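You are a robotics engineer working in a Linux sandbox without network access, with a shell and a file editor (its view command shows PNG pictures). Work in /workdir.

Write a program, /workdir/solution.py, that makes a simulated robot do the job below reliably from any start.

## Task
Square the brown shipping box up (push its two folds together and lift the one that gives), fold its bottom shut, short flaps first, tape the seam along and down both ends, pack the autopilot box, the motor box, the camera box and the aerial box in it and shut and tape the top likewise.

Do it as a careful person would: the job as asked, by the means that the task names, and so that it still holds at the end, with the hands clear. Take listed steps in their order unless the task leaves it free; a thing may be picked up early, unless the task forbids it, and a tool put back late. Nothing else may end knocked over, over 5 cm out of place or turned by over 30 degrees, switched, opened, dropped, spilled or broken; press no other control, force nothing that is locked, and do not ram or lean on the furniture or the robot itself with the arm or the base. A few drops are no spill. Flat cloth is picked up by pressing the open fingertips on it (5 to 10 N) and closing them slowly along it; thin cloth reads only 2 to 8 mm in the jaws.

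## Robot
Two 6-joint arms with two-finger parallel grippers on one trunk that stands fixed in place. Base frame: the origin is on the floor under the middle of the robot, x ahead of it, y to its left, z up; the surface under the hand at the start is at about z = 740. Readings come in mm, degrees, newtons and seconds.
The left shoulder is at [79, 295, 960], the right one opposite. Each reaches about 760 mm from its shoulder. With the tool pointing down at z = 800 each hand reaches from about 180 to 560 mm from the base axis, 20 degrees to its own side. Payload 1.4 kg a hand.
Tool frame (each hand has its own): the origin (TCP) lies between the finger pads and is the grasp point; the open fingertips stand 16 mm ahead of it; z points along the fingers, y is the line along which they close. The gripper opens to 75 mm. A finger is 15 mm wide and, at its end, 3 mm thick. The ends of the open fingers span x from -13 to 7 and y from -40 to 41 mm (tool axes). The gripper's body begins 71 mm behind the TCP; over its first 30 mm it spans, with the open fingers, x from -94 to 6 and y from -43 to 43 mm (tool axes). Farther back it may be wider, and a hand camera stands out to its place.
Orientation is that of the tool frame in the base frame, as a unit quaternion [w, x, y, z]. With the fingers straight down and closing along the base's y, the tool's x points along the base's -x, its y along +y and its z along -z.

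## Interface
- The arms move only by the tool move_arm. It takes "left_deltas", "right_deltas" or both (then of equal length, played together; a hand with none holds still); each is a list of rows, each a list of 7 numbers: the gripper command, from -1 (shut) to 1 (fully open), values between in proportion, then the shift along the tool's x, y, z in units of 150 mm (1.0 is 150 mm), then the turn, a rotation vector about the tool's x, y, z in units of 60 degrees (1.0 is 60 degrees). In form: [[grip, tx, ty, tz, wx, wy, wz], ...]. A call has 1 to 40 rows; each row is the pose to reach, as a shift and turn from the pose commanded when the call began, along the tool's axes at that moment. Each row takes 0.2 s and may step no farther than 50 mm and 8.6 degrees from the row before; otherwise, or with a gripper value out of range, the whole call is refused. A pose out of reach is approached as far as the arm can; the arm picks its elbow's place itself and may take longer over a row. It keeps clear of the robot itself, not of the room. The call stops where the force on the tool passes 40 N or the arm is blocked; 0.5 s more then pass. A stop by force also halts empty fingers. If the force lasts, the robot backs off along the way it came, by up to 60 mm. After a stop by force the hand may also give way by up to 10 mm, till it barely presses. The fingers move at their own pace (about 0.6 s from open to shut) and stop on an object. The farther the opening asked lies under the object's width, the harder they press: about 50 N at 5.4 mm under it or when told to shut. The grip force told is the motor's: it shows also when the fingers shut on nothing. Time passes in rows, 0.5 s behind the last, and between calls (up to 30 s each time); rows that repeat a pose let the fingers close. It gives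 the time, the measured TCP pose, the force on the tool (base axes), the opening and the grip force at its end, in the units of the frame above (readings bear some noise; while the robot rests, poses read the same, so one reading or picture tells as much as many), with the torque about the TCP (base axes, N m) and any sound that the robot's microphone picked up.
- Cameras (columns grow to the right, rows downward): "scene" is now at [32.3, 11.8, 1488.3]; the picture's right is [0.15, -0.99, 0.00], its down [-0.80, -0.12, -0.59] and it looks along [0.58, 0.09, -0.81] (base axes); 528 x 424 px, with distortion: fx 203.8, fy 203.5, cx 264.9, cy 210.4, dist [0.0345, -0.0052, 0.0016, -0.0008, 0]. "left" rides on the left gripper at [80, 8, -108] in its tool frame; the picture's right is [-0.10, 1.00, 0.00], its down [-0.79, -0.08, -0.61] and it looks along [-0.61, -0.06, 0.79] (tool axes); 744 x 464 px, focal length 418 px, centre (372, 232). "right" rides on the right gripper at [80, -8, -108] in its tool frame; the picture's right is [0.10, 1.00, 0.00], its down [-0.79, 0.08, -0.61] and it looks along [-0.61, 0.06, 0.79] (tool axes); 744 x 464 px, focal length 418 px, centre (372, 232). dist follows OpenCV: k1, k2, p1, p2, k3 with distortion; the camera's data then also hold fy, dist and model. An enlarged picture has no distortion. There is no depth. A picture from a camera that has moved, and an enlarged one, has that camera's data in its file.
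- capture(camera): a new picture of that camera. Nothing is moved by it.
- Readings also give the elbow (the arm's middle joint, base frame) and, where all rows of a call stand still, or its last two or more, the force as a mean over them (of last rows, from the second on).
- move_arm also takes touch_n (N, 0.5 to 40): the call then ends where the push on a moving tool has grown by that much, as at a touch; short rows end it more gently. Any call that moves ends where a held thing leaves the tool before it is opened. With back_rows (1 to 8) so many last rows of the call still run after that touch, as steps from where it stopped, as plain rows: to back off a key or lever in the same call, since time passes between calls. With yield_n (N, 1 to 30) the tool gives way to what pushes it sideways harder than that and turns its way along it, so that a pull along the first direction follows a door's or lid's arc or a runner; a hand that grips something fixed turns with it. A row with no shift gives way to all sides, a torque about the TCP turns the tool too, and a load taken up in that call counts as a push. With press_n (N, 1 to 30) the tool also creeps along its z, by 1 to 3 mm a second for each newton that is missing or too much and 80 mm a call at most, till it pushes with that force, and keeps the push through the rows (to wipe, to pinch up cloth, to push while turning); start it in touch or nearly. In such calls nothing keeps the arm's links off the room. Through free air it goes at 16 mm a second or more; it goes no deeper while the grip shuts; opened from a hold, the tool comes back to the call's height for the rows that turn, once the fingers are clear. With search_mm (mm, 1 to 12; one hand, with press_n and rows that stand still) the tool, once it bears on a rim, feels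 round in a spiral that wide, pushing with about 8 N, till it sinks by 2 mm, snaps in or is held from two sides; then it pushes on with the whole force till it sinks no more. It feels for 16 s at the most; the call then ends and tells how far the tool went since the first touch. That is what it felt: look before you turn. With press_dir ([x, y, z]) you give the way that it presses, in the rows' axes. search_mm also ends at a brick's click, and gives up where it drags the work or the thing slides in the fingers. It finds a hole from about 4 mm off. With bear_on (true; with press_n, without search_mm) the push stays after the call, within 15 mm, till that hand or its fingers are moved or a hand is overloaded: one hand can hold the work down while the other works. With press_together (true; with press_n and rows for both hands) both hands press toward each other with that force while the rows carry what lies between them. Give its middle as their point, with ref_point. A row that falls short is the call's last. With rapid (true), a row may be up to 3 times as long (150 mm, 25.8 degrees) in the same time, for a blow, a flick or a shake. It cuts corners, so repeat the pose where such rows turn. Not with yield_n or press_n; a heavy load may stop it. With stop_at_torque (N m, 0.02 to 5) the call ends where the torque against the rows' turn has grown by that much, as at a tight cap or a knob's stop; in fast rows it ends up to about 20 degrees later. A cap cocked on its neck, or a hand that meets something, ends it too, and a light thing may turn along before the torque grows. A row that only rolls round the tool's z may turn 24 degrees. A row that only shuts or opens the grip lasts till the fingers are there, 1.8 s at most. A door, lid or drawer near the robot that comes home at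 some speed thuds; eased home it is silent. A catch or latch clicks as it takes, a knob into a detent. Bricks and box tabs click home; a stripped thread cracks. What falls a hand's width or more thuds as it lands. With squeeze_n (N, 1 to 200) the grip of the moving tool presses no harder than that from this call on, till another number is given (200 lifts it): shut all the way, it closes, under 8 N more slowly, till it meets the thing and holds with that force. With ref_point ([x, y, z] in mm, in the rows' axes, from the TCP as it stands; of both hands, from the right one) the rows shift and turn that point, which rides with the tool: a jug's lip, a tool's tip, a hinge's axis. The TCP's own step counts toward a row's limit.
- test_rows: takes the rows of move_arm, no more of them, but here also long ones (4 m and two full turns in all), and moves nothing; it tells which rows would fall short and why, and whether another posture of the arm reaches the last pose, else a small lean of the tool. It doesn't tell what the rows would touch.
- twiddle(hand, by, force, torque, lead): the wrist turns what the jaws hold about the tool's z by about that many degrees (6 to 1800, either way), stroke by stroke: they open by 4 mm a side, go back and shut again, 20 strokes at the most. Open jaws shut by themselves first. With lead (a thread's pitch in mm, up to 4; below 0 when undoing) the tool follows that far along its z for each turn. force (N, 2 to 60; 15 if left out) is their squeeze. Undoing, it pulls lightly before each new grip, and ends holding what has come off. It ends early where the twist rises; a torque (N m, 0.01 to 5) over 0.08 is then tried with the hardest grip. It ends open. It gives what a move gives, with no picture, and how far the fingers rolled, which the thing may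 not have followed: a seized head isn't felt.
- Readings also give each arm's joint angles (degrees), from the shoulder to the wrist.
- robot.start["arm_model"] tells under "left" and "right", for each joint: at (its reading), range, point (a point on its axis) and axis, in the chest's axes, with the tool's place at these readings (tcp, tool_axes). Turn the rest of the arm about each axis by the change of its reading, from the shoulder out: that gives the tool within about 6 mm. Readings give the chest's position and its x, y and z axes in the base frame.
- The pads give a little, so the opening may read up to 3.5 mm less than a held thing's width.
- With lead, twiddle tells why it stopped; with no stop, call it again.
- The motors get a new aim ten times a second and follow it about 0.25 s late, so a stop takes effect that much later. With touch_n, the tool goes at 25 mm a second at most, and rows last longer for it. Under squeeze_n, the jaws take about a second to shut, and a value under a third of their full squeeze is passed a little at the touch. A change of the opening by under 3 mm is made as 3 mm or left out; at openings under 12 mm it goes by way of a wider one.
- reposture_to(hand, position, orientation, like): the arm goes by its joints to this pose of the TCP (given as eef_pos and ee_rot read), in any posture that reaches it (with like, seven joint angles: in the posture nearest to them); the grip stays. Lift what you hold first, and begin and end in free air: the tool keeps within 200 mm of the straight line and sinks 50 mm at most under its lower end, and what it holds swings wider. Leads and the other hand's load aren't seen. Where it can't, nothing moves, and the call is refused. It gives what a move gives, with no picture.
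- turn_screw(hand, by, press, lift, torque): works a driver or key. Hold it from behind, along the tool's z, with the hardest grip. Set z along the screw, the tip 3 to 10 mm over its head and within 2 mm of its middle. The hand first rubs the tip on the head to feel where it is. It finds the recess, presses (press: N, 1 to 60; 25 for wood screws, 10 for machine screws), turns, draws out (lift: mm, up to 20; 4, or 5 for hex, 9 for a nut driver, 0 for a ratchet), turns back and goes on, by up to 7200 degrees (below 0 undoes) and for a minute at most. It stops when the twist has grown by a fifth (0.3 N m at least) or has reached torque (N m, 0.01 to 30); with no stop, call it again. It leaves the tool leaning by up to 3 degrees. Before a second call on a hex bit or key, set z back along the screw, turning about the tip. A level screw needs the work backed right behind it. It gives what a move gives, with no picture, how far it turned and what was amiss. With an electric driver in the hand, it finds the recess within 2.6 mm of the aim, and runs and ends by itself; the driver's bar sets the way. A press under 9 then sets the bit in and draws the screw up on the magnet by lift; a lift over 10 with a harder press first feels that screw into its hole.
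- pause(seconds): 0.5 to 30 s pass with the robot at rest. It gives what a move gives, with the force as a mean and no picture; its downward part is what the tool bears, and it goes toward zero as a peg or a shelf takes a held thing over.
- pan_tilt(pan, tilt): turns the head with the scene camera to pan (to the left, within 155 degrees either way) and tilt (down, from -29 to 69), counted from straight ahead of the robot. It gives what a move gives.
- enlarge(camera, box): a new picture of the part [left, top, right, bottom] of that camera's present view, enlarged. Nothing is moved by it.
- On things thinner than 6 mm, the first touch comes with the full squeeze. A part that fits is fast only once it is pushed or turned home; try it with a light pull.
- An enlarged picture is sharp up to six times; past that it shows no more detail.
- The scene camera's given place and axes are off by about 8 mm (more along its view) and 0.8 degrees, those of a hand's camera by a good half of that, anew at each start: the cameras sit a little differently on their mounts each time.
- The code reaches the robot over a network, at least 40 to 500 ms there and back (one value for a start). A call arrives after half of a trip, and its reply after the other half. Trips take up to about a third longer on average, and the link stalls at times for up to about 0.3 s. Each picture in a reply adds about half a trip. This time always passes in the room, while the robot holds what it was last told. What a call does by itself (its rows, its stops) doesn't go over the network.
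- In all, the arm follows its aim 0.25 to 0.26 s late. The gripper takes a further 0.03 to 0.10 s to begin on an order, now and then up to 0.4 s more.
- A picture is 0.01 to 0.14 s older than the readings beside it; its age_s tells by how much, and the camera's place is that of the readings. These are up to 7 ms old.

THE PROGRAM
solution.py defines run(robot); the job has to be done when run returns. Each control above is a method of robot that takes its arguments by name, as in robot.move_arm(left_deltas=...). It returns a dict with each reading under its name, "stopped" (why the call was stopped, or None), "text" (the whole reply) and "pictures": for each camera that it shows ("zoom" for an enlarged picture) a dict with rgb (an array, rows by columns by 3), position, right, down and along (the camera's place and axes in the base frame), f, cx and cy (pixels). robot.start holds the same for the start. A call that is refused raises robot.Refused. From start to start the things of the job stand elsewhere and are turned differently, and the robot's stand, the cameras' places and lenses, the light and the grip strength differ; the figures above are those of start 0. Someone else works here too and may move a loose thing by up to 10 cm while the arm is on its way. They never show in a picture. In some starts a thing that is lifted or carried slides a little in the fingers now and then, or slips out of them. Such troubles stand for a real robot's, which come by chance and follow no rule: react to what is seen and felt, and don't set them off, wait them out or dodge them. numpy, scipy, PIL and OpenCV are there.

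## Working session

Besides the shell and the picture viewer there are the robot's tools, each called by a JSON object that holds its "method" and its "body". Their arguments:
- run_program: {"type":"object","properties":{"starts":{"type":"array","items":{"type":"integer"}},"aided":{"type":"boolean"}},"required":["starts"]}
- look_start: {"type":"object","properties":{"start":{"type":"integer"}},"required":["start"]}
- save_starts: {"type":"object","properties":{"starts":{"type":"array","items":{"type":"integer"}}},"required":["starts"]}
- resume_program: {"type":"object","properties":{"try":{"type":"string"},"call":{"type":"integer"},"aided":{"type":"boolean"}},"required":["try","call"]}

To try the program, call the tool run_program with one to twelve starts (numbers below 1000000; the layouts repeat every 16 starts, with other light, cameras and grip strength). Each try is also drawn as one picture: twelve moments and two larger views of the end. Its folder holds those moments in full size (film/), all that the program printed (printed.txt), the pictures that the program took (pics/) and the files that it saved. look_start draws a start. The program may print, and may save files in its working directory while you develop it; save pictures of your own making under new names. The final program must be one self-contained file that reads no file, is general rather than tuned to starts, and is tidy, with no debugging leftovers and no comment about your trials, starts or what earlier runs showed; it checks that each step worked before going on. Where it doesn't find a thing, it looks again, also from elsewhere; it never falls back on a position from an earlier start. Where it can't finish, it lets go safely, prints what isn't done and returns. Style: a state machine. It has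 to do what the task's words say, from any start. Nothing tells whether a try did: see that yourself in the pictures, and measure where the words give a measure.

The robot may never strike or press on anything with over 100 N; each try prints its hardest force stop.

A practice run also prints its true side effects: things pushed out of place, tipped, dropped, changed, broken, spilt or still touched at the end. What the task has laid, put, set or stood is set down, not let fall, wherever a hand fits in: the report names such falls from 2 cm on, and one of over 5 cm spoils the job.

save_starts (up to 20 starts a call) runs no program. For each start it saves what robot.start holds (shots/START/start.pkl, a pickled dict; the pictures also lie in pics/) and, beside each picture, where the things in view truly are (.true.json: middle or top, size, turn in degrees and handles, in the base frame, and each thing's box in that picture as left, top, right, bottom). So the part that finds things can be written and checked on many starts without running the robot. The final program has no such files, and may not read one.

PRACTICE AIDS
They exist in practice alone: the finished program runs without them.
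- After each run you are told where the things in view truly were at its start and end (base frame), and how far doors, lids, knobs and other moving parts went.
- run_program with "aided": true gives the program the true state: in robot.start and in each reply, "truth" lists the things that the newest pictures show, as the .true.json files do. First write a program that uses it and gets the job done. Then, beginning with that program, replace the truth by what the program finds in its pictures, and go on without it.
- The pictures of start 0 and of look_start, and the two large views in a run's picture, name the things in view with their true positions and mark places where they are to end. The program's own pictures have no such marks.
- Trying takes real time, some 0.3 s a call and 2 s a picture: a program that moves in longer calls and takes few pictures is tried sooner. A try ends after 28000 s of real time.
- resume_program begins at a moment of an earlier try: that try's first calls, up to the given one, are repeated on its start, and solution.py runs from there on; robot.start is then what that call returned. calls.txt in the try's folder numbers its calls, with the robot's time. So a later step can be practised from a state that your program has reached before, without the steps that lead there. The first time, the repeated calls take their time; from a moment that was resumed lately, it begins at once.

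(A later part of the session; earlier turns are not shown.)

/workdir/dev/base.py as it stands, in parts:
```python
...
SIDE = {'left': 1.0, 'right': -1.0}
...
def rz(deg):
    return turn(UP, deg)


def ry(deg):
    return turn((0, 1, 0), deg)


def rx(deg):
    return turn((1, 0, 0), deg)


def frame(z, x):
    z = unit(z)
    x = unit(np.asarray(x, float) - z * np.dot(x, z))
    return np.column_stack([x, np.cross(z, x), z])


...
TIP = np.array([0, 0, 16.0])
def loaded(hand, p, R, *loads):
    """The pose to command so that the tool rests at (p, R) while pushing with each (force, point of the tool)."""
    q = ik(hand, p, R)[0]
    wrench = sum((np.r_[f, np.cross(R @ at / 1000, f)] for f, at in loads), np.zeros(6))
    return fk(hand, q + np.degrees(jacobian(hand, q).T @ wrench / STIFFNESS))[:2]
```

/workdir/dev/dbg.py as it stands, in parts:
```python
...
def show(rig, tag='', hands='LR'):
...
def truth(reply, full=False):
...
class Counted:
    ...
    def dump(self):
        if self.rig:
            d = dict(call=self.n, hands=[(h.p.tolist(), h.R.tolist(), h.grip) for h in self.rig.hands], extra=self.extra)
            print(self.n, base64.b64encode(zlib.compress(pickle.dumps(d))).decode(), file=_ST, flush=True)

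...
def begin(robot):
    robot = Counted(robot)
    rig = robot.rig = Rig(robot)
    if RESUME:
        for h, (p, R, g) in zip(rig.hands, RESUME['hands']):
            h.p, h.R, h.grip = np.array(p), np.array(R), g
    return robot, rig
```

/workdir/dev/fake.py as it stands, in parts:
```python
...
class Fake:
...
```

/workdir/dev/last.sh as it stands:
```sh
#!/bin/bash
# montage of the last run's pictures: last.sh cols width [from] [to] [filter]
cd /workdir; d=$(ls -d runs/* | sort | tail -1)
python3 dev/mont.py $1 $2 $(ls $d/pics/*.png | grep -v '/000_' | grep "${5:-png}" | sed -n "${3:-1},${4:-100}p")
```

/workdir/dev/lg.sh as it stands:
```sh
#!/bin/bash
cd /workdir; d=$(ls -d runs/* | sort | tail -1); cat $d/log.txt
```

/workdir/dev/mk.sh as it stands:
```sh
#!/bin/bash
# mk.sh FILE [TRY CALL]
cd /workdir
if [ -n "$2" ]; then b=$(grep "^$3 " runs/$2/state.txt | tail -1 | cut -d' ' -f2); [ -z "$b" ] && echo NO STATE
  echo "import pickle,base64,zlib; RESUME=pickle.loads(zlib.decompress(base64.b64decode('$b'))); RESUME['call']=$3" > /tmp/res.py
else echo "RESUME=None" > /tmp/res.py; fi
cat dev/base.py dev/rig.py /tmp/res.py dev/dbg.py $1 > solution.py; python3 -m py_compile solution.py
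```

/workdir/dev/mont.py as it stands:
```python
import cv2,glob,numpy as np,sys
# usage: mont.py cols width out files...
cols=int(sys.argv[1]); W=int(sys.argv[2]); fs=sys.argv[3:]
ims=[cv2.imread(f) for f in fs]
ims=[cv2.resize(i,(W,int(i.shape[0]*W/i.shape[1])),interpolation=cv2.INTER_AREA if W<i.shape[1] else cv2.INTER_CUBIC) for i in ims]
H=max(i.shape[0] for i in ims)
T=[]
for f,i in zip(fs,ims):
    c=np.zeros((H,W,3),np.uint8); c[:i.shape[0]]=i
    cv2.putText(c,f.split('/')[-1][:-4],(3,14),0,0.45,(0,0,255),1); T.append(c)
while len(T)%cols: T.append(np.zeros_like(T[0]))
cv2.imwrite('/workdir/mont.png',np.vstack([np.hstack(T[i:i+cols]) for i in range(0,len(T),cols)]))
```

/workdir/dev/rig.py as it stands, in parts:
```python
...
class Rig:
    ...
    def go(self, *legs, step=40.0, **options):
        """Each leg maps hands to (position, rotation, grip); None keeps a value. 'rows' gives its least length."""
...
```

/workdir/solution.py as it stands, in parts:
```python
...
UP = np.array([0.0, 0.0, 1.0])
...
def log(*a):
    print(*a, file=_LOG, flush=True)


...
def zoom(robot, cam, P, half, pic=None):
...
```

View /workdir/mont.png

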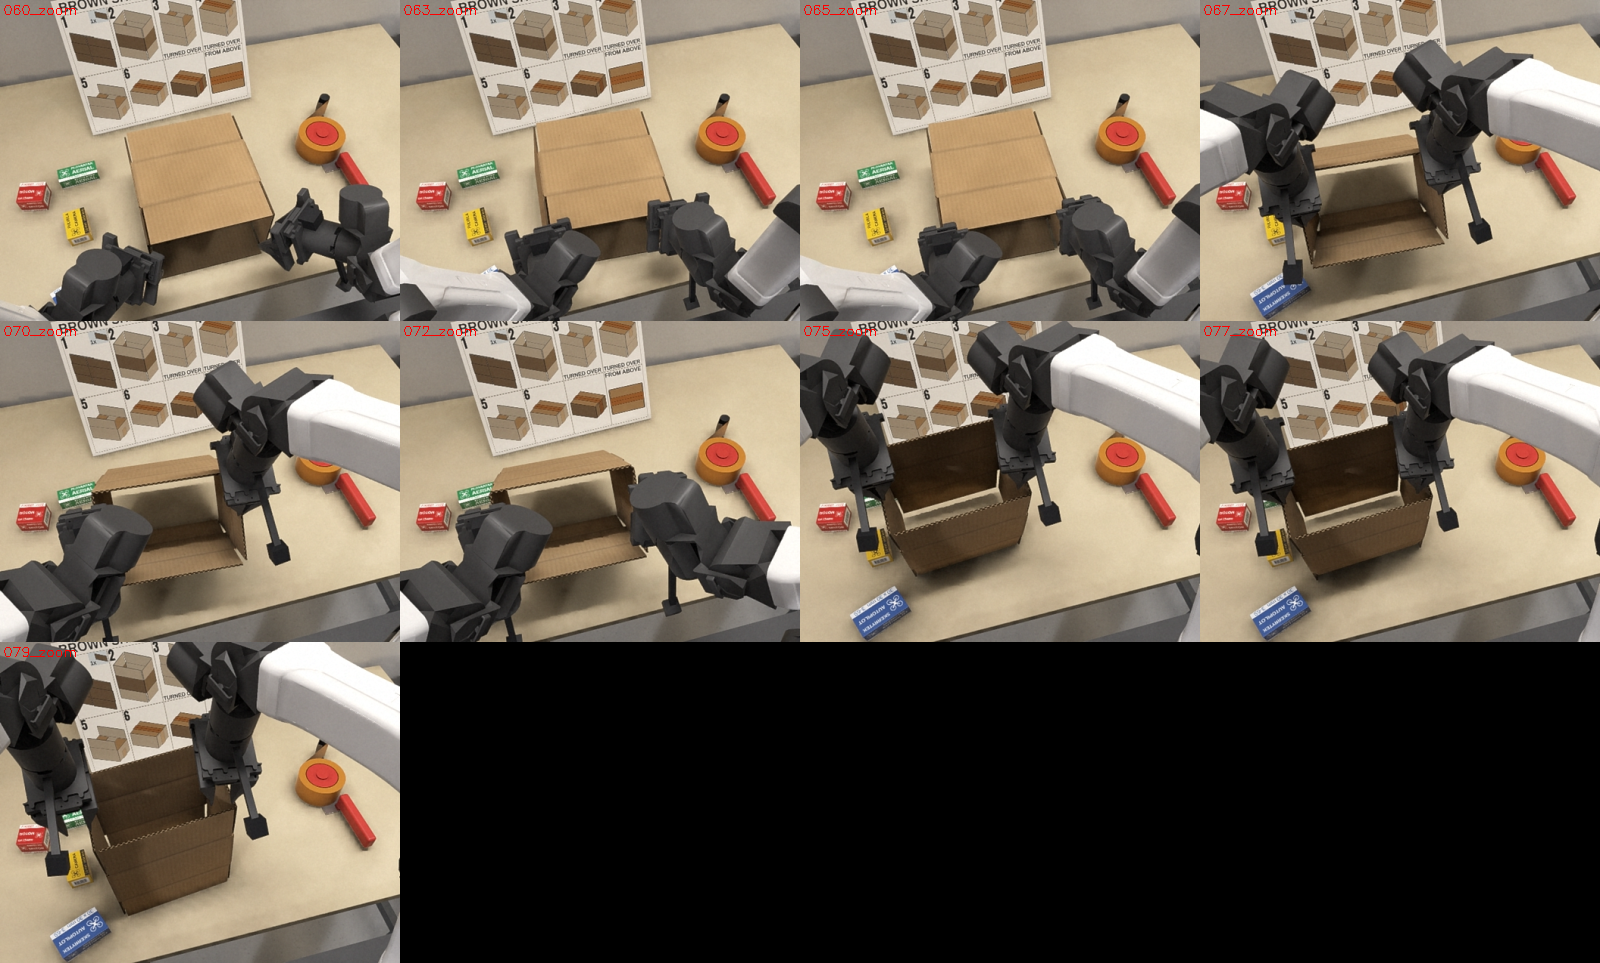

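```bash
cd /workdir
tail -1 runs/035_start3/calls.txt; cat > dev/e8.py <<'EOF'

DOWN = frame([0,0,-1],[-1,0,0])
def run(robot):
    robot, rig = begin(robot); L, R = rig.hands
    def pic(tag):
        show(rig,tag); T=truth(robot.enlarge(camera='scene', box=[150, 90, 370, 266])); return T
    c=np.array([443.5,-41,913.]); B=rz(6)
    def short(h,th,r=48,off=3,f=0,lean=None):
        s=SIDE[h.name]; t=np.radians(th); w=np.array([0,-s*np.sin(t),np.cos(t)]); n=np.array([0,-s*np.cos(t),-np.sin(t)])
        lean=lean or np.interp(th,[0,90,135],[50,33,25])
        Rr=B@ry(-15)@rx(-s*lean)@frame([0,0,-1],[0,s,0])
        return loaded(h.name,c+B@([10,s*110,0]+w*r-n*off)-Rr@TIP,Rr,(B@n*f,TIP))+(-1,)
    def both(*a,**k): return {h:short(h,*a,**k) for h in (L,R)}
    rig.go({h:(h.p+[-20,SIDE[h.name]*60,20],h.R,-1) for h in (L,R)},{**both(0,60,50),'swing':1},both(0,48,15)); pic('near')
    for mx,hold in ((90,1),(115,1),(135,1),(135,20)):
        rig.go(*[{**both(th,f=2),'step':20} for th in list(range(0 if mx==90 else 45,mx-5,22))+[mx]],{L:(),R:(),'rows':hold}); pic('fold%d'%mx)
        rig.go(both(90,lean=33),both(50),both(20,off=10)); pic('rest')
    robot.dump()
EOF
dev/mk.sh dev/e8.py 035_start3 57; python3 dev/fake.py
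```

```text
57 126.5 s enlarge
dry ok
```

{"method": "resume_program", "body": {"try": "035_start3", "call": 57, "aided": true}}

```text
start 3: the program ran to its end; ended at 153 s after 18 calls; force stops 0; side effects: none; picture: runs/036_start3/film.png
truly, at the start (base frame, mm): brown shipping box middle [433.0, -64.0, 742.0], turned -90.0 degrees; autopilot box middle [334.0, 151.0, 755.0], turned 113.0 degrees; brown shipping box inside top [389.0, -64.0, 818.0], turned -90.0 degrees; motor box middle [576.0, 230.0, 760.0], turned 79.0 degrees; camera box middle [478.0, 144.0, 757.0], turned 5.0 degrees; aerial box middle [615.0, 132.0, 755.0], turned -86.0 degrees; brown shipping box front bottom flap middle [344.0, -64.0, 742.0], turned to 0.0 degrees (shut 90.0, open 0.0); brown shipping box left bottom flap middle [348.0, -29.0, 748.0], turned to 0.0 degrees (shut 90.0, open 0.0); brown shipping box back bottom flap middle [344.0, -214.0, 751.0], turned to 0.0 degrees (shut 90.0, open 0.0); brown shipping box left wall middle [433.0, -29.0, 748.0], turned to 2.0 degrees (shut 90.0, open 0.0); brown shipping box back wall middle [433.0, -214.0, 751.0], turned to 178.0 degrees (shut 90.0, open 0.0); brown shipping box left top flap middle [518.0, -29.0, 748.0], turned to 0.0 degrees (shut 90.0, open 0.0); brown shipping box front top flap middle [522.0, -64.0, 742.0], turned to 0.0 degrees (shut 90.0, open 0.0); brown shipping box back top flap middle [522.0, -214.0, 751.0], turned to 0.0 degrees (shut 90.0, open 0.0)
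truly, at the end (base frame, mm): brown shipping box middle [377.0, -134.0, 866.0], turned -75.0 degrees; autopilot box middle [334.0, 151.0, 755.0], turned 113.0 degrees; brown shipping box inside top [451.0, -114.0, 911.0], turned -75.0 degrees; motor box middle [576.0, 230.0, 760.0], turned 79.0 degrees; camera box middle [478.0, 144.0, 757.0], turned 5.0 degrees; aerial box middle [615.0, 132.0, 755.0], turned -86.0 degrees; brown shipping box right bottom flap middle [476.0, -198.0, 939.0], turned to 47.3 degrees (shut 90.0, open 0.0); brown shipping box front bottom flap middle [377.0, -134.0, 955.0], turned to 0.0 degrees (shut 90.0, open 0.0); brown shipping box back bottom flap middle [528.0, -101.0, 955.0], turned to -1.4 degrees (shut 90.0, open 0.0); brown shipping box left bottom flap middle [425.0, -15.0, 951.0], turned to 8.8 degrees (shut 90.0, open 0.0); brown shipping box right wall middle [482.0, -226.0, 866.0], turned to 86.9 degrees (shut 90.0, open 0.0); brown shipping box left wall middle [423.0, -10.0, 866.0], turned to 86.9 degrees (shut 90.0, open 0.0); brown shipping box back wall middle [528.0, -102.0, 866.0], turned to 93.1 degrees (shut 90.0, open 0.0); brown shipping box right top flap middle [481.0, -226.0, 782.0], turned to 0.0 degrees (shut 90.0, open 0.0); brown shipping box left top flap middle [423.0, -10.0, 782.0], turned to 0.0 degrees (shut 90.0, open 0.0); brown shipping box front top flap middle [377.0, -134.0, 778.0], turned to 0.0 degrees (shut 90.0, open 0.0)
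truly, parts that move: brown shipping box front bottom flap turns from 90 (shut) to 0 (open) degrees: 0 at the start, 0 to 0.1 on the way, 0 at the end; brown shipping box left bottom flap turns from 90 (shut) to 0 (open) degrees: 0 at the start, -2.3 to 22.1 on the way, 8.8 at the end; brown shipping box back bottom flap turns from 90 (shut) to 0 (open) degrees: 0 at the start, -4.6 to 0.2 on the way, -1.4 at the end; brown shipping box left wall turns from 90 (shut) to 0 (open) degrees: 2 at the start, 2 to 91.4 on the way, 86.9 at the end; brown shipping box back wall turns from 90 (shut) to 0 (open) degrees: 178 at the start, 88.6 to 178 on the way, 93.1 at the end; brown shipping box left top flap turns from 90 (shut) to 0 (open) degrees: 0 at the start, 0 to 0 on the way, 0 at the end; brown shipping box front top flap turns from 90 (shut) to 0 (open) degrees: 0 at the start, 0 to 13.2 on the way, 0 at the end; brown shipping box back top flap turns from 90 (shut) to 0 (open) degrees: 0 at the start, 0 to 2.9 on the way, 1.4 at the end
```

```bash
cd /workdir && dev/lg.sh | cut -c1-250;  dev/last.sh 3 500 2 13
```

```text
near t=131.0 | L [437 96 978] e[1 0 7] dq[-0 -1 -0 -0 -0 0] F[2 1 2] w0 | R [ 467 -179 965] e[ 2 -2 -6] dq[-0 1 -0 0 0 -0] F[ 5 -2 1] w0
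   B[367.0, -46.0, 866.0] y-83.0 t90; back wall=93.4 left wall=86.6 left_b=-1.5 right wall=86.6 right_b=-1.4 
fold90 t=133.8 | L [451 68 931] e[14 33 13] dq[-3 -2 -1 3 5 -1] F[-2 10 6] w0 | R [ 469 -132 941] e[ 18 -18 21] dq[-2 -2 -1 -0 3 -1] F[-4 -6 6] w0
   B[369.0, -55.0, 866.0] y-81.0 t90; back wall=95.4 back_b=-4.6 back_t=2.9 left wall=84.6 left_b=22.1 right wall=84.6 right_b=59.0 
rest t=135.5 | L [438 73 970] e[-0 -1 -2] dq[ 0 1 -1 1 1 0] F[ 4 -2 0] w0 | R [ 462 -154 970] e[-1 0 -2] dq[ 0 -0 1 -1 1 1] F[3 1 1] w0
   B[359.0, -61.0, 866.0] y-81.0 t90; back wall=94.3 back_b=-1.5 back_t=0.9 left wall=85.7 left_b=7.9 right wall=85.7 right_b=28.9 
fold115 t=138.0 | L [447 54 925] e[11 12 27] dq[-1 -3 -1 1 2 -0] F[-3 7 8] w0 | R [ 465 -123 919] e[13 -2 19] dq[-0 -1 -1 -0 1 -1] F[ 0 -2 3] w0
   B[369.0, -83.0, 866.0] y-78.0 t90; back wall=91.4 back_b=-1.5 back_t=2.9 left wall=88.6 left_b=21.8 right wall=88.6 right_b=95.3 
rest t=139.8 | L [440 74 972] e[ 2 -0 -1] dq[ 0 0 -0 0 1 0] F[ 2 -1 0] w0 | R [ 462 -154 969] e[-0 0 -3] dq[ 0 0 -0 -0 0 1] F[-4 0 -2] w0
   B[371.0, -116.0, 866.0] y-75.0 t90; back wall=92.1 back_b=-1.5 left wall=87.9 left_b=8.1 right wall=87.9 right_b=43.6 
fold135 t=142.3 | L [438 48 894] e[ 3 -3 8] dq[-0 -1 -0 -1 -1 -0] F[0 0 1] w0 | R [ 458 -128 896] e[4 3 8] dq[ 0 -0 -1 0 -1 -0] F[-1 0 2] w0
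   B[378.0, -132.0, 866.0] y-75.0 t90; back wall=92.2 back_b=-1.5 back_t=1.5 left wall=87.8 left_b=8.8 right wall=87.8 right_b=47.3 
rest t=144.2 | L [440 72 971] e[ 1 -2 -1] dq[ 1 1 -1 0 1 0] F[ 4 -1 0] w0 | R [ 462 -155 969] e[-0 -1 -4] dq[-0 0 0 -0 0 0] F[ 2 -0 -0] w0
   B[377.0, -134.0, 866.0] y-75.0 t90; back wall=93.0 back_b=-1.5 left wall=87.0 left_b=8.8 right wall=87.0 right_b=47.3 
fold135 t=150.5 | L [435 51 890] e[ 0 -0 4] dq[-0 -1 -0 0 -0 -0] F[-2 1 0] w0 | R [ 454 -131 893] e[-0 0 5] dq[-0 -1 0 0 -0 -0] F[ 0 -1 0] w0
   B[377.0, -134.0, 866.0] y-75.0 t90; back wall=93.0 back_b=-1.5 back_t=1.4 left wall=87.0 left_b=8.8 right wall=87.0 right_b=47.3 
rest t=152.4 | L [439 74 970] e[ 0 0 -2] dq[ 0 1 -0 0 0 0] F[ 2 -1 -1] w0 | R [ 462 -154 966] e[-0 0 -6] dq[ 0 0 1 -1 1 1] F[-3 0 -1] w0
   B[377.0, -134.0, 866.0] y-75.0 t90; back wall=93.1 back_b=-1.4 left wall=86.9 left_b=8.8 right wall=86.9 right_b=47.3 
```

View /workdir/mont.png

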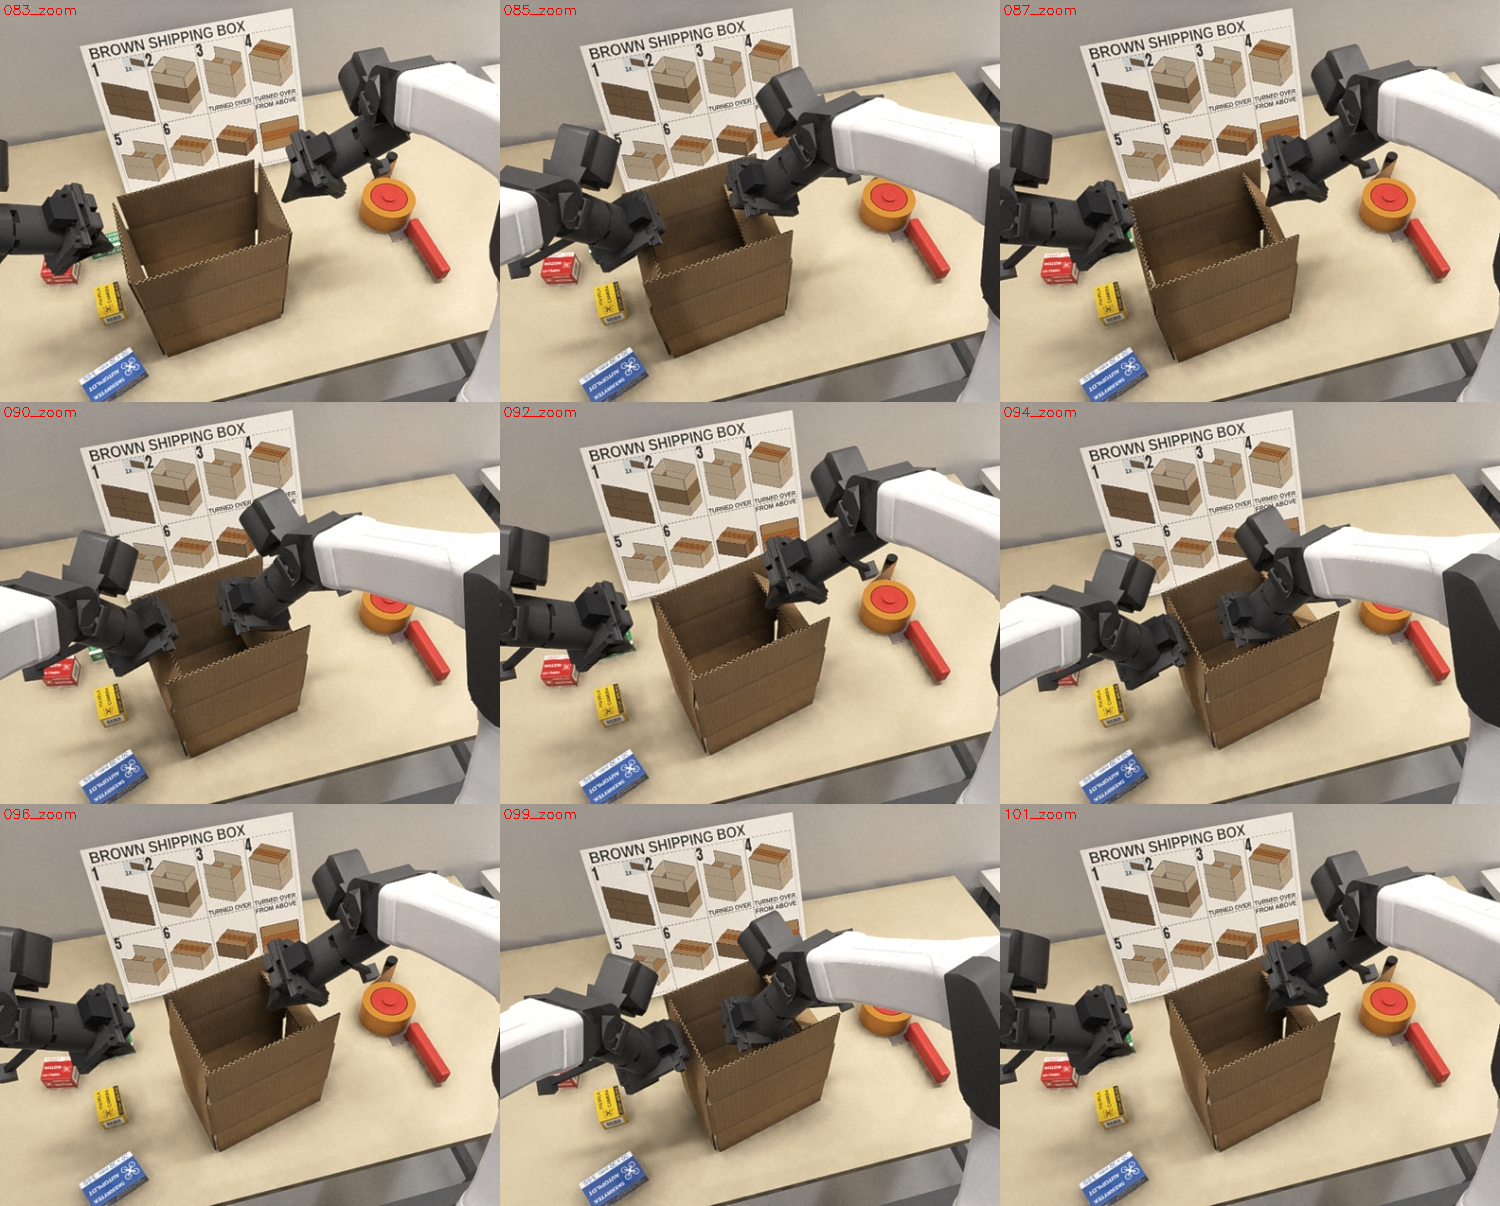

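```bash
cd /workdir
for d in runs/0{03,04,15,16,17,18,19,20}*; do echo $d $(ls $d/pics/*.png | wc -l); done; python3 dev/mont.py 4 420 $(ls runs/020_start3/pics/*.png | tail -8) $(ls runs/019_start3/pics/*.png | tail -4)
```

```text
runs/003_start10 9
runs/004_start10 14
runs/015_start5 36
runs/016_start3 14
runs/017_start3 0
runs/018_start3 16
runs/019_start3 17
runs/020_start3 14ls: cannot access 'runs/017_start3/pics/*.png': No such file or directory
```

View /workdir/mont.png

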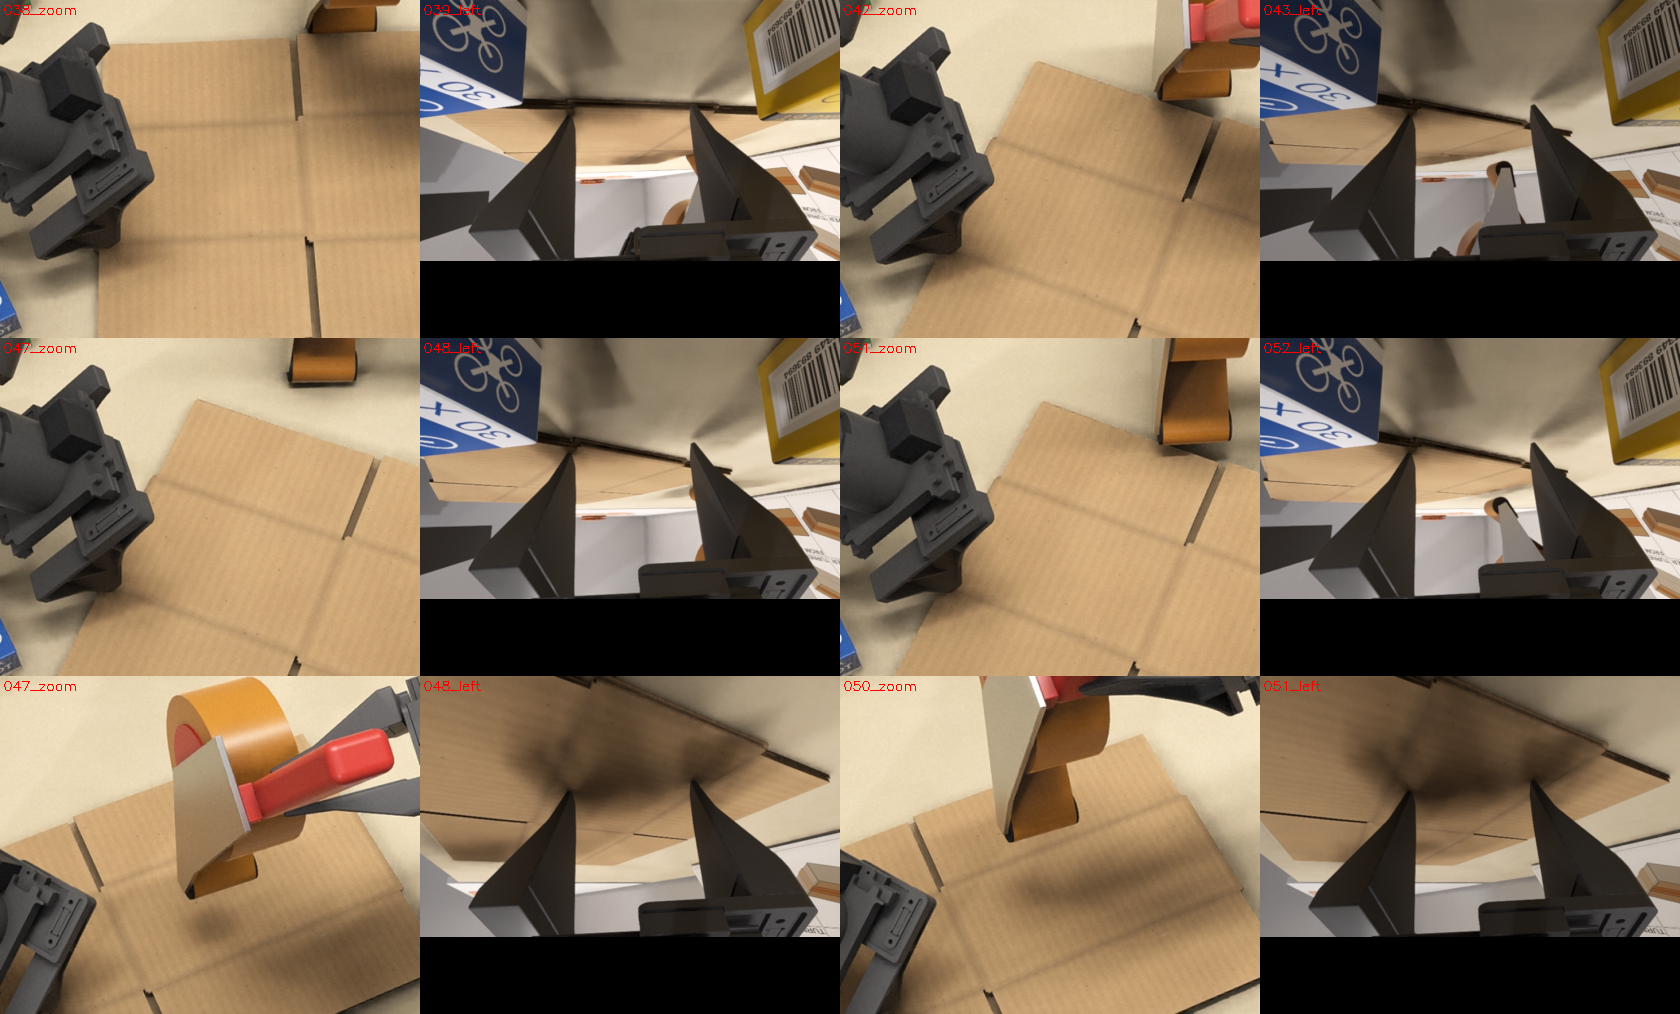

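```bash
cd /workdir && python3 dev/mont.py 4 420 $(ls runs/004_start10/pics/*.png | grep -v /000_ | head -8) $(ls runs/016_start3/pics/*.png | tail -8)
```

```text
(no output)
```

View /workdir/mont.png

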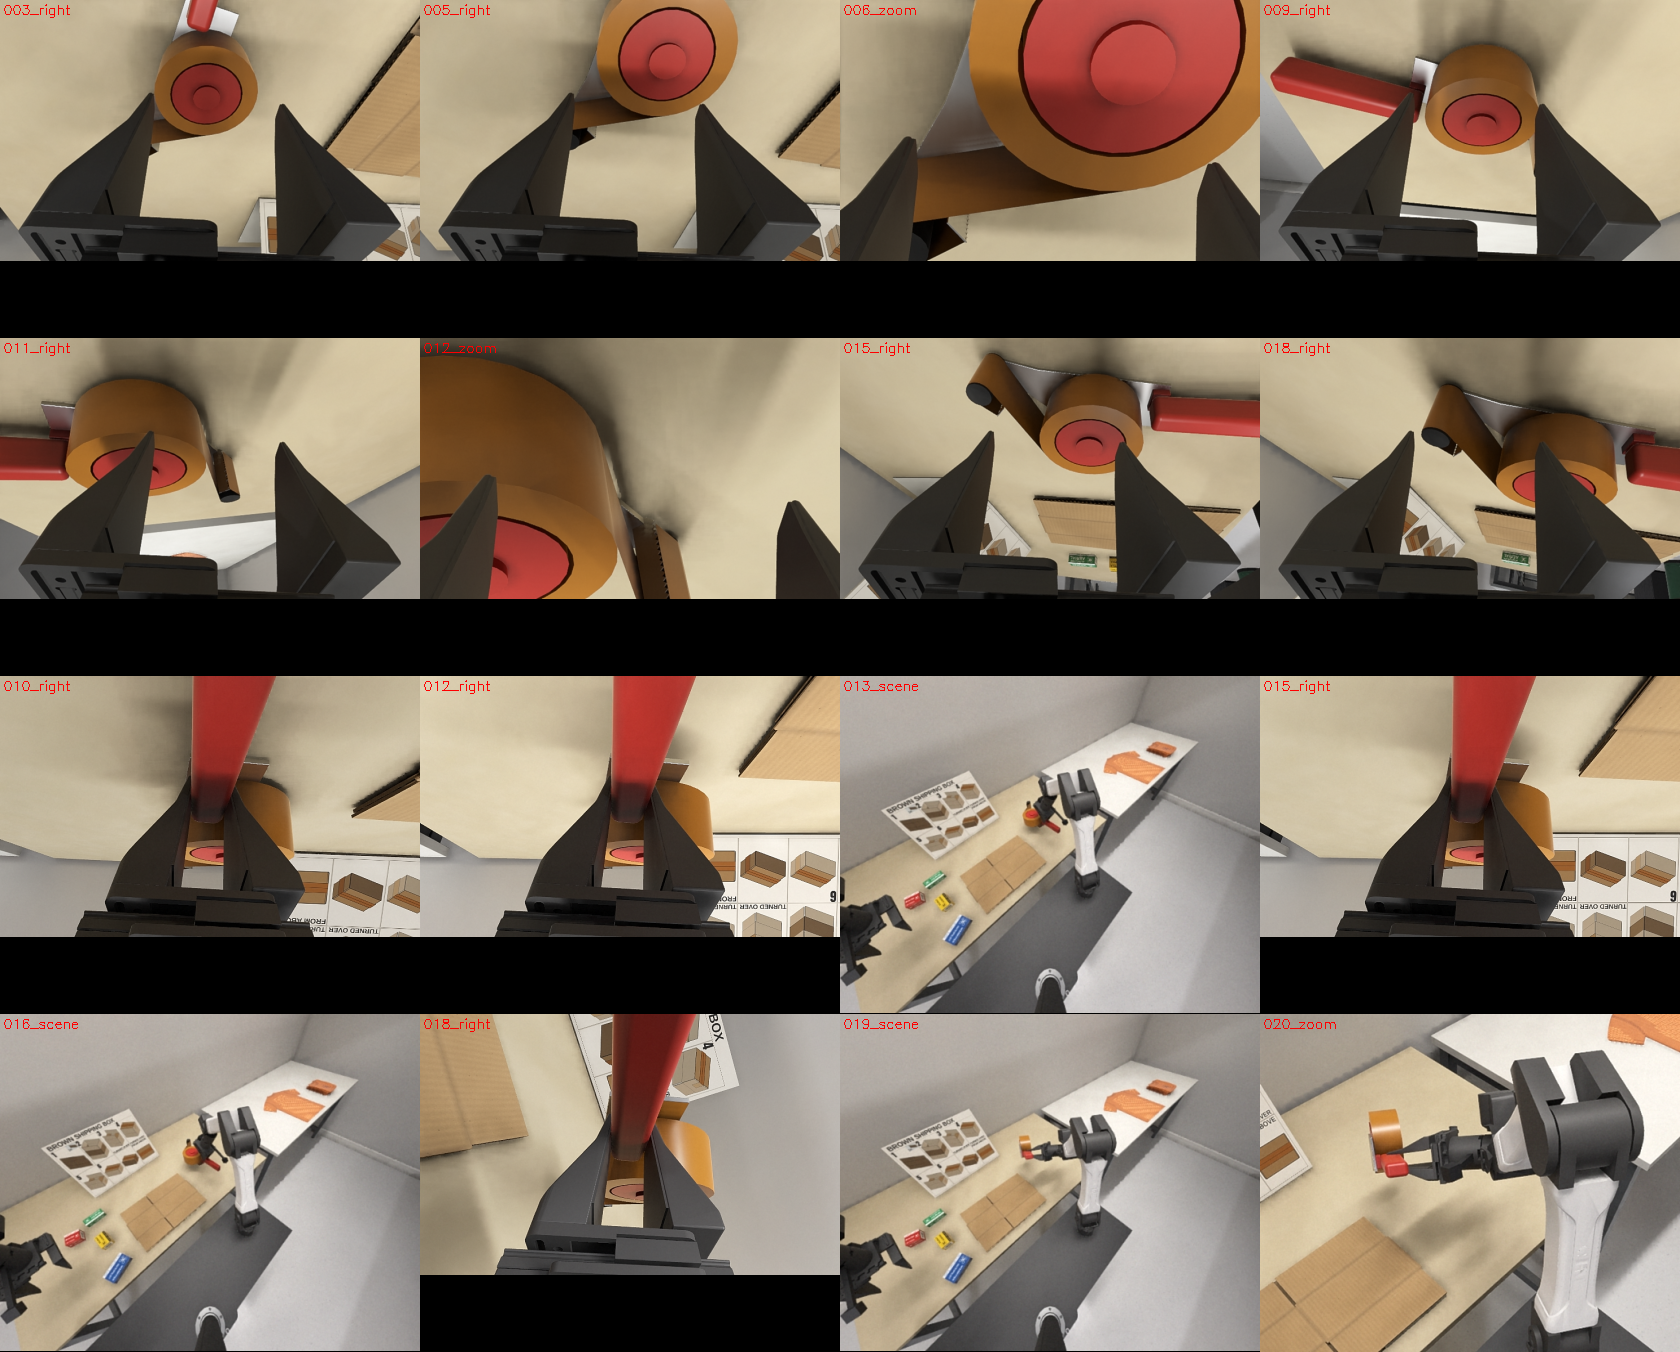

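```bash
cd /workdir && cat > dev/e2.py <<'EOF'

ROLLER=np.array([142,-51,0.])
def run(robot):
    robot, rig = begin(robot); L, R = rig.hands
    t = 25; pt = np.array([-45,-17,0.])
    Rt = frame([np.sin(np.radians(t)),0,-np.cos(np.radians(t))],[-1,0,0])
    def raw(P,psi,al,ro=0):
        G=rz(psi)@rx(ro)@ry(al)@rx(90)
        return np.array(P,float)+G@(pt-ROLLER), G@Rt
    R.p, R.R = raw([600,-420,850],-30,30); R.grip=-1
    com = Rt.T@(np.array([10,0,0])-pt); rol = Rt.T@(ROLLER-pt)
    def tool(P,psi,al,F=(0,0,0),ro=0):
        return loaded('right',*raw(P,psi,al,ro),(UP*5.5,com),(np.array(F,float),rol))
    psi=0; u=rz(psi)@[1,0,0]; P0=np.array([535,-200,763.])
    RL = rz(-80)@ry(-40)@frame([0,0,-1],[-1,0,0])
    rig.go({L:(np.array([430,30,830.]),RL,1)})
    rig.go({L:loaded('left',np.array([430,-30,748.])-RL@TIP,RL),'step':15},{L:loaded('left',np.array([430,-30,748.])-RL@TIP,RL,(-UP*10,TIP)),'rows':3})
    robot.pan_tilt(pan=-15,tilt=60)
    ps = robot.capture(camera='scene')
    def pics(tag):
        show(rig,tag,'R'); log('   roller', R.pos+R.rot@rol, R.rot@Rt.T@[0,0,1]*57, {k:v for k,v in rig.reply.items() if 'sound' in k})
        zoom(robot,'scene',P0-u*60,170,ps)
    for al,f in ((60,6),(40,4)):
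        rig.go({R:tool(P0+UP*50,psi,al),'step':25,'swing':1})
        rig.go({R:tool(P0,psi,al),'step':10},{R:tool(P0,psi,al,(0,0,-f)),'rows':3},{R:(),'rows':6}); pics('press%d'%al)
        rig.go({R:tool(P0-[100,0,0],psi,al,-UP*f-u*2),'step':8}); pics('drag'); log(rig.reply['text'][-600:]); robot.capture(camera='left')
        rig.go({R:tool(P0,psi,al,-UP*f+u*2),'step':8}); pics('push')
        rig.go({R:tool(P0+UP*50,psi,al),'step':25}); pics('up')
    log(list(rig.reply))
EOF
dev/mk.sh dev/e2.py; cat > /tmp/f.py <<'EOF'
import sys; sys.path.insert(0,'/workdir/dev')
from fake import *
f=Fake(3); S.run(f); print('ok')
EOF
python3 /tmp/f.py 2>&1 | tail -3 | cut -c1-200; sed -n '/^def run/,$p' runs/016_start3/solution.py | tail -12
```

```text
ok
    p, Rr = pG+RG@pt, RG@Rt
    rig.jump(R, p-Rr@[0,0,120], Rr); show(rig,'above','R'); robot.capture(camera='right')
    rig.go({R:(p-Rr@[0,0,40],Rr,0.5)},{R:(p,Rr),'step':15}); show(rig,'at','R'); robot.capture(camera='right')
    rig.go({R:(None,None,-1),'rows':4}); show(rig,'shut','R'); robot.capture(camera='right')
    rig.go({R:(p+UP*100,),'step':15}); show(rig,'lift','R'); robot.capture(camera='right'); gun()
    rig.note(robot.pause(seconds=2)); show(rig,'wait','R'); robot.capture(camera='right'); gun()
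    def tool(P,psi,al):
        G=rz(psi)@ry(al)@rx(90)
        return np.array(P,float)+G@(pt-ROLLER), G@Rt
    y=-420
    rig.go({R:tool([600,y,850],-30,30),'step':25}); show(rig,'upright','R'); robot.capture(camera='right'); gun()
    robot.enlarge(camera='scene',box=[180,110,360,260])
```

{"method": "resume_program", "body": {"try": "016_start3", "call": 16}}

```text
start 3: the program ran to its end; ended at 60 s after 24 calls; force stops 0; side effects: spares carton left is still touched; spares gun is still touched; picture: runs/037_start3/film.png
truly, at the start (base frame, mm): brown shipping box middle [433.0, -64.0, 742.0], turned -90.0 degrees; autopilot box middle [334.0, 151.0, 755.0], turned 113.0 degrees; brown shipping box inside top [389.0, -64.0, 818.0], turned -90.0 degrees; motor box middle [576.0, 230.0, 760.0], turned 79.0 degrees; camera box middle [478.0, 144.0, 757.0], turned 5.0 degrees; aerial box middle [615.0, 132.0, 755.0], turned -86.0 degrees; brown shipping box front bottom flap middle [344.0, -64.0, 742.0], turned to 0.0 degrees (shut 90.0, open 0.0); brown shipping box left bottom flap middle [348.0, -29.0, 748.0], turned to 0.0 degrees (shut 90.0, open 0.0); brown shipping box back bottom flap middle [344.0, -214.0, 751.0], turned to 0.0 degrees (shut 90.0, open 0.0); brown shipping box left wall middle [433.0, -29.0, 748.0], turned to 2.0 degrees (shut 90.0, open 0.0); brown shipping box back wall middle [433.0, -214.0, 751.0], turned to 178.0 degrees (shut 90.0, open 0.0); brown shipping box left top flap middle [518.0, -29.0, 748.0], turned to 0.0 degrees (shut 90.0, open 0.0); brown shipping box front top flap middle [522.0, -64.0, 742.0], turned to 0.0 degrees (shut 90.0, open 0.0); brown shipping box back top flap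 middle [522.0, -214.0, 751.0], turned to 0.0 degrees (shut 90.0, open 0.0)
truly, at the end (base frame, mm): brown shipping box middle [434.0, -66.0, 742.0], turned -90.0 degrees; autopilot box middle [334.0, 151.0, 755.0], turned 113.0 degrees; brown shipping box inside top [390.0, -66.0, 818.0], turned -90.0 degrees; motor box middle [576.0, 230.0, 760.0], turned 79.0 degrees; camera box middle [478.0, 144.0, 757.0], turned 5.0 degrees; aerial box middle [615.0, 132.0, 755.0], turned -86.0 degrees; brown shipping box left wall middle [435.0, -31.0, 748.0], turned to 2.0 degrees (shut 90.0, open 0.0); red tape gun middle [452.0, -195.0, 951.0], turned 5.0 degrees; brown shipping box left bottom flap middle [350.0, -31.0, 748.0], turned to 0.0 degrees (shut 90.0, open 0.0); brown shipping box left top flap middle [519.0, -31.0, 748.0], turned to 0.0 degrees (shut 90.0, open 0.0); brown shipping box front bottom flap middle [346.0, -66.0, 742.0], turned to 0.0 degrees (shut 90.0, open 0.0); brown shipping box front top flap middle [523.0, -66.0, 742.0], turned to 0.1 degrees (shut 90.0, open 0.0); brown shipping box back wall middle [434.0, -216.0, 751.0], turned to 178.0 degrees (shut 90.0, open 0.0); brown shipping box back bottom flap middle [345.0, -216.0, 751.0], turned to 0.0 degrees (shut 90.0, open 0.0); brown shipping box back top flap middle [523.0, -216.0, 751.0], turned to 0.5 degrees (shut 90.0, open 0.0); leaflet middle [846.0, -114.0, 873.0], turned -86.0 degrees
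truly, parts that move: brown shipping box front bottom flap turns from 90 (shut) to 0 (open) degrees: 0 at the start, 0 to 0 on the way, 0 at the end; brown shipping box left bottom flap turns from 90 (shut) to 0 (open) degrees: 0 at the start, 0 to 0 on the way, 0 at the end; brown shipping box back bottom flap turns from 90 (shut) to 0 (open) degrees: 0 at the start, 0 to 0 on the way, 0 at the end; brown shipping box left wall turns from 90 (shut) to 0 (open) degrees: 2 at the start, 2 to 2 on the way, 2 at the end; brown shipping box back wall turns from 90 (shut) to 0 (open) degrees: 178 at the start, 178 to 178 on the way, 178 at the end; brown shipping box left top flap turns from 90 (shut) to 0 (open) degrees: 0 at the start, 0 to 0 on the way, 0 at the end; brown shipping box front top flap turns from 90 (shut) to 0 (open) degrees: 0 at the start, 0 to 0.1 on the way, 0.1 at the end; brown shipping box back top flap turns from 90 (shut) to 0 (open) degrees: 0 at the start, 0 to 0.5 on the way, 0.5 at the end
```

```bash
cd /workdir && dev/lg.sh | cut -c1-650;  dev/last.sh 4 420 3 14
```

```text
press60 t=33.5 | R [ 468 -201 939] e[-1 -1 1] dq[-0 -1 0 1 1 -0] F[ 0 -1 1] w22
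   roller [ 525.6 -204.3  758.2] [ -0.4 -57.    0.9] {}
drag t=37.4 | R [ 368 -197 943] e[6 0 6] dq[ 0 0 -1 -1 -2 -1] F[ 3 -1 0] w22
   roller [ 420. -193.  760.] [ -0.  -57.   -1.3] {}
oint angles: [34.6, 43.8, 0.0, 100.6, 6.0, 63.3, -38.2]
left_elbow: [227.0, 185.1, 1151.1]
right_eef_pos: [367.8, -197.1, 942.7]
right_ee_rot: [-0.24, 0.492, 0.661, 0.513]
right_contact_force: [2.6, -0.9, 0.2]
right_torque: [-0.01, -0.22, -0.03]
right_grip_width: 21.8
right_grasp_force: 54.3
right_joint angles: [-12.8, 21.3, 0.0, 123.5, 38.3, 21.1, 58.3]
right_elbow: [173.0, -325.9, 1205.9]
right joints allow a turn about the tool's z of: [50.0, -190.0]
chest position: [-0.1, 0.0, 960.0]
chest axes: [[1.0, 0.0, 0.0003], [0.0, 1.0, -0.0001], [-0.0003, 0.0001, 1.0]]
head pan, tilt: [-15.0, 60.0]
push t=41.9 | R [ 472 -203 935] e[-4 -1 -6] dq[-0 -0 1 1 1 -0] F[-4 1 -1] w22
   roller [ 539.8 -209.8  758. ] [ -0.3 -57.    1.9] {}
up t=43.8 | R [ 472 -201 990] e[ -0 -2 -32] dq[-0 2 1 0 5 1] F[ 0 -1 -6] w22
   roller [ 535.8 -200.3  811.6] [ -0.3 -57.   -0.3] {}
press40 t=49.5 | R [ 412 -199 907] e[-0 0 -7] dq[ 0 0 -0 1 2 -1] F[-1 -0 -2] w22
   roller [ 525.7 -200.4  755. ] [ -0.5 -57.    0.2] {}
drag t=53.6 | R [ 310 -197 910] e[ 4 -0 -2] dq[ 0 0 -1 -1 1 -1] F[ 1 -1 0] w22
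   roller [ 421.7 -192.9  756.7] [  0.2 -57.   -1.3] {}
_joint angles: [34.6, 43.8, 0.0, 100.5, 6.0, 63.3, -38.2]
left_elbow: [227.0, 184.9, 1149.9]
right_eef_pos: [309.8, -196.8, 910.3]
right_ee_rot: [-0.12, 0.396, 0.692, 0.592]
right_contact_force: [1.4, -1.2, 0.0]
right_torque: [-0.02, -0.24, 0.0]
right_grip_width: 21.8
right_grasp_force: 53.9
right_joint angles: [-16.2, 16.1, 0.0, 145.2, 11.2, 15.7, 48.9]
right_elbow: [149.9, -325.8, 1214.0]
right joints allow a turn about the tool's z of: [70.0, -190.0]
chest position: [-0.1, 0.0, 960.0]
chest axes: [[1.0, 0.0, 0.0002], [0.0, 1.0, -0.0001], [-0.0002, 0.0001, 1.0]]
head pan, tilt: [-15.0, 60.0]
push t=58.1 | R [ 414 -202 903] e[ -5 -0 -13] dq[-0 0 1 1 3 0] F[-2 1 -3] w22
   roller [ 533.4 -209.3  754.8] [ -1.3 -57.    1.7] {}
up t=59.8 | R [ 413 -201 959] e[ -0 -1 -26] dq[-0 2 1 2 5 0] F[ 2 -2 -7] w22
   roller [ 534.9 -200.8  812.5] [ -0. -57.  -0.] {}
['stopped', 'text', 'clock', 'left_eef_pos', 'left_ee_rot', 'left_contact_force', 'left_torque', 'left_grip_width', 'left_grasp_force', 'left_joint angles', 'left_elbow', 'right_eef_pos', 'right_ee_rot', 'right_contact_force', 'right_torque', 'right_grip_width', 'right_grasp_force', 'right_joint angles', 'right_elbow', "right joints allow a turn about the tool's z of", 'chest position', 'chest axes', 'head pan, tilt', 'pictures']
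```

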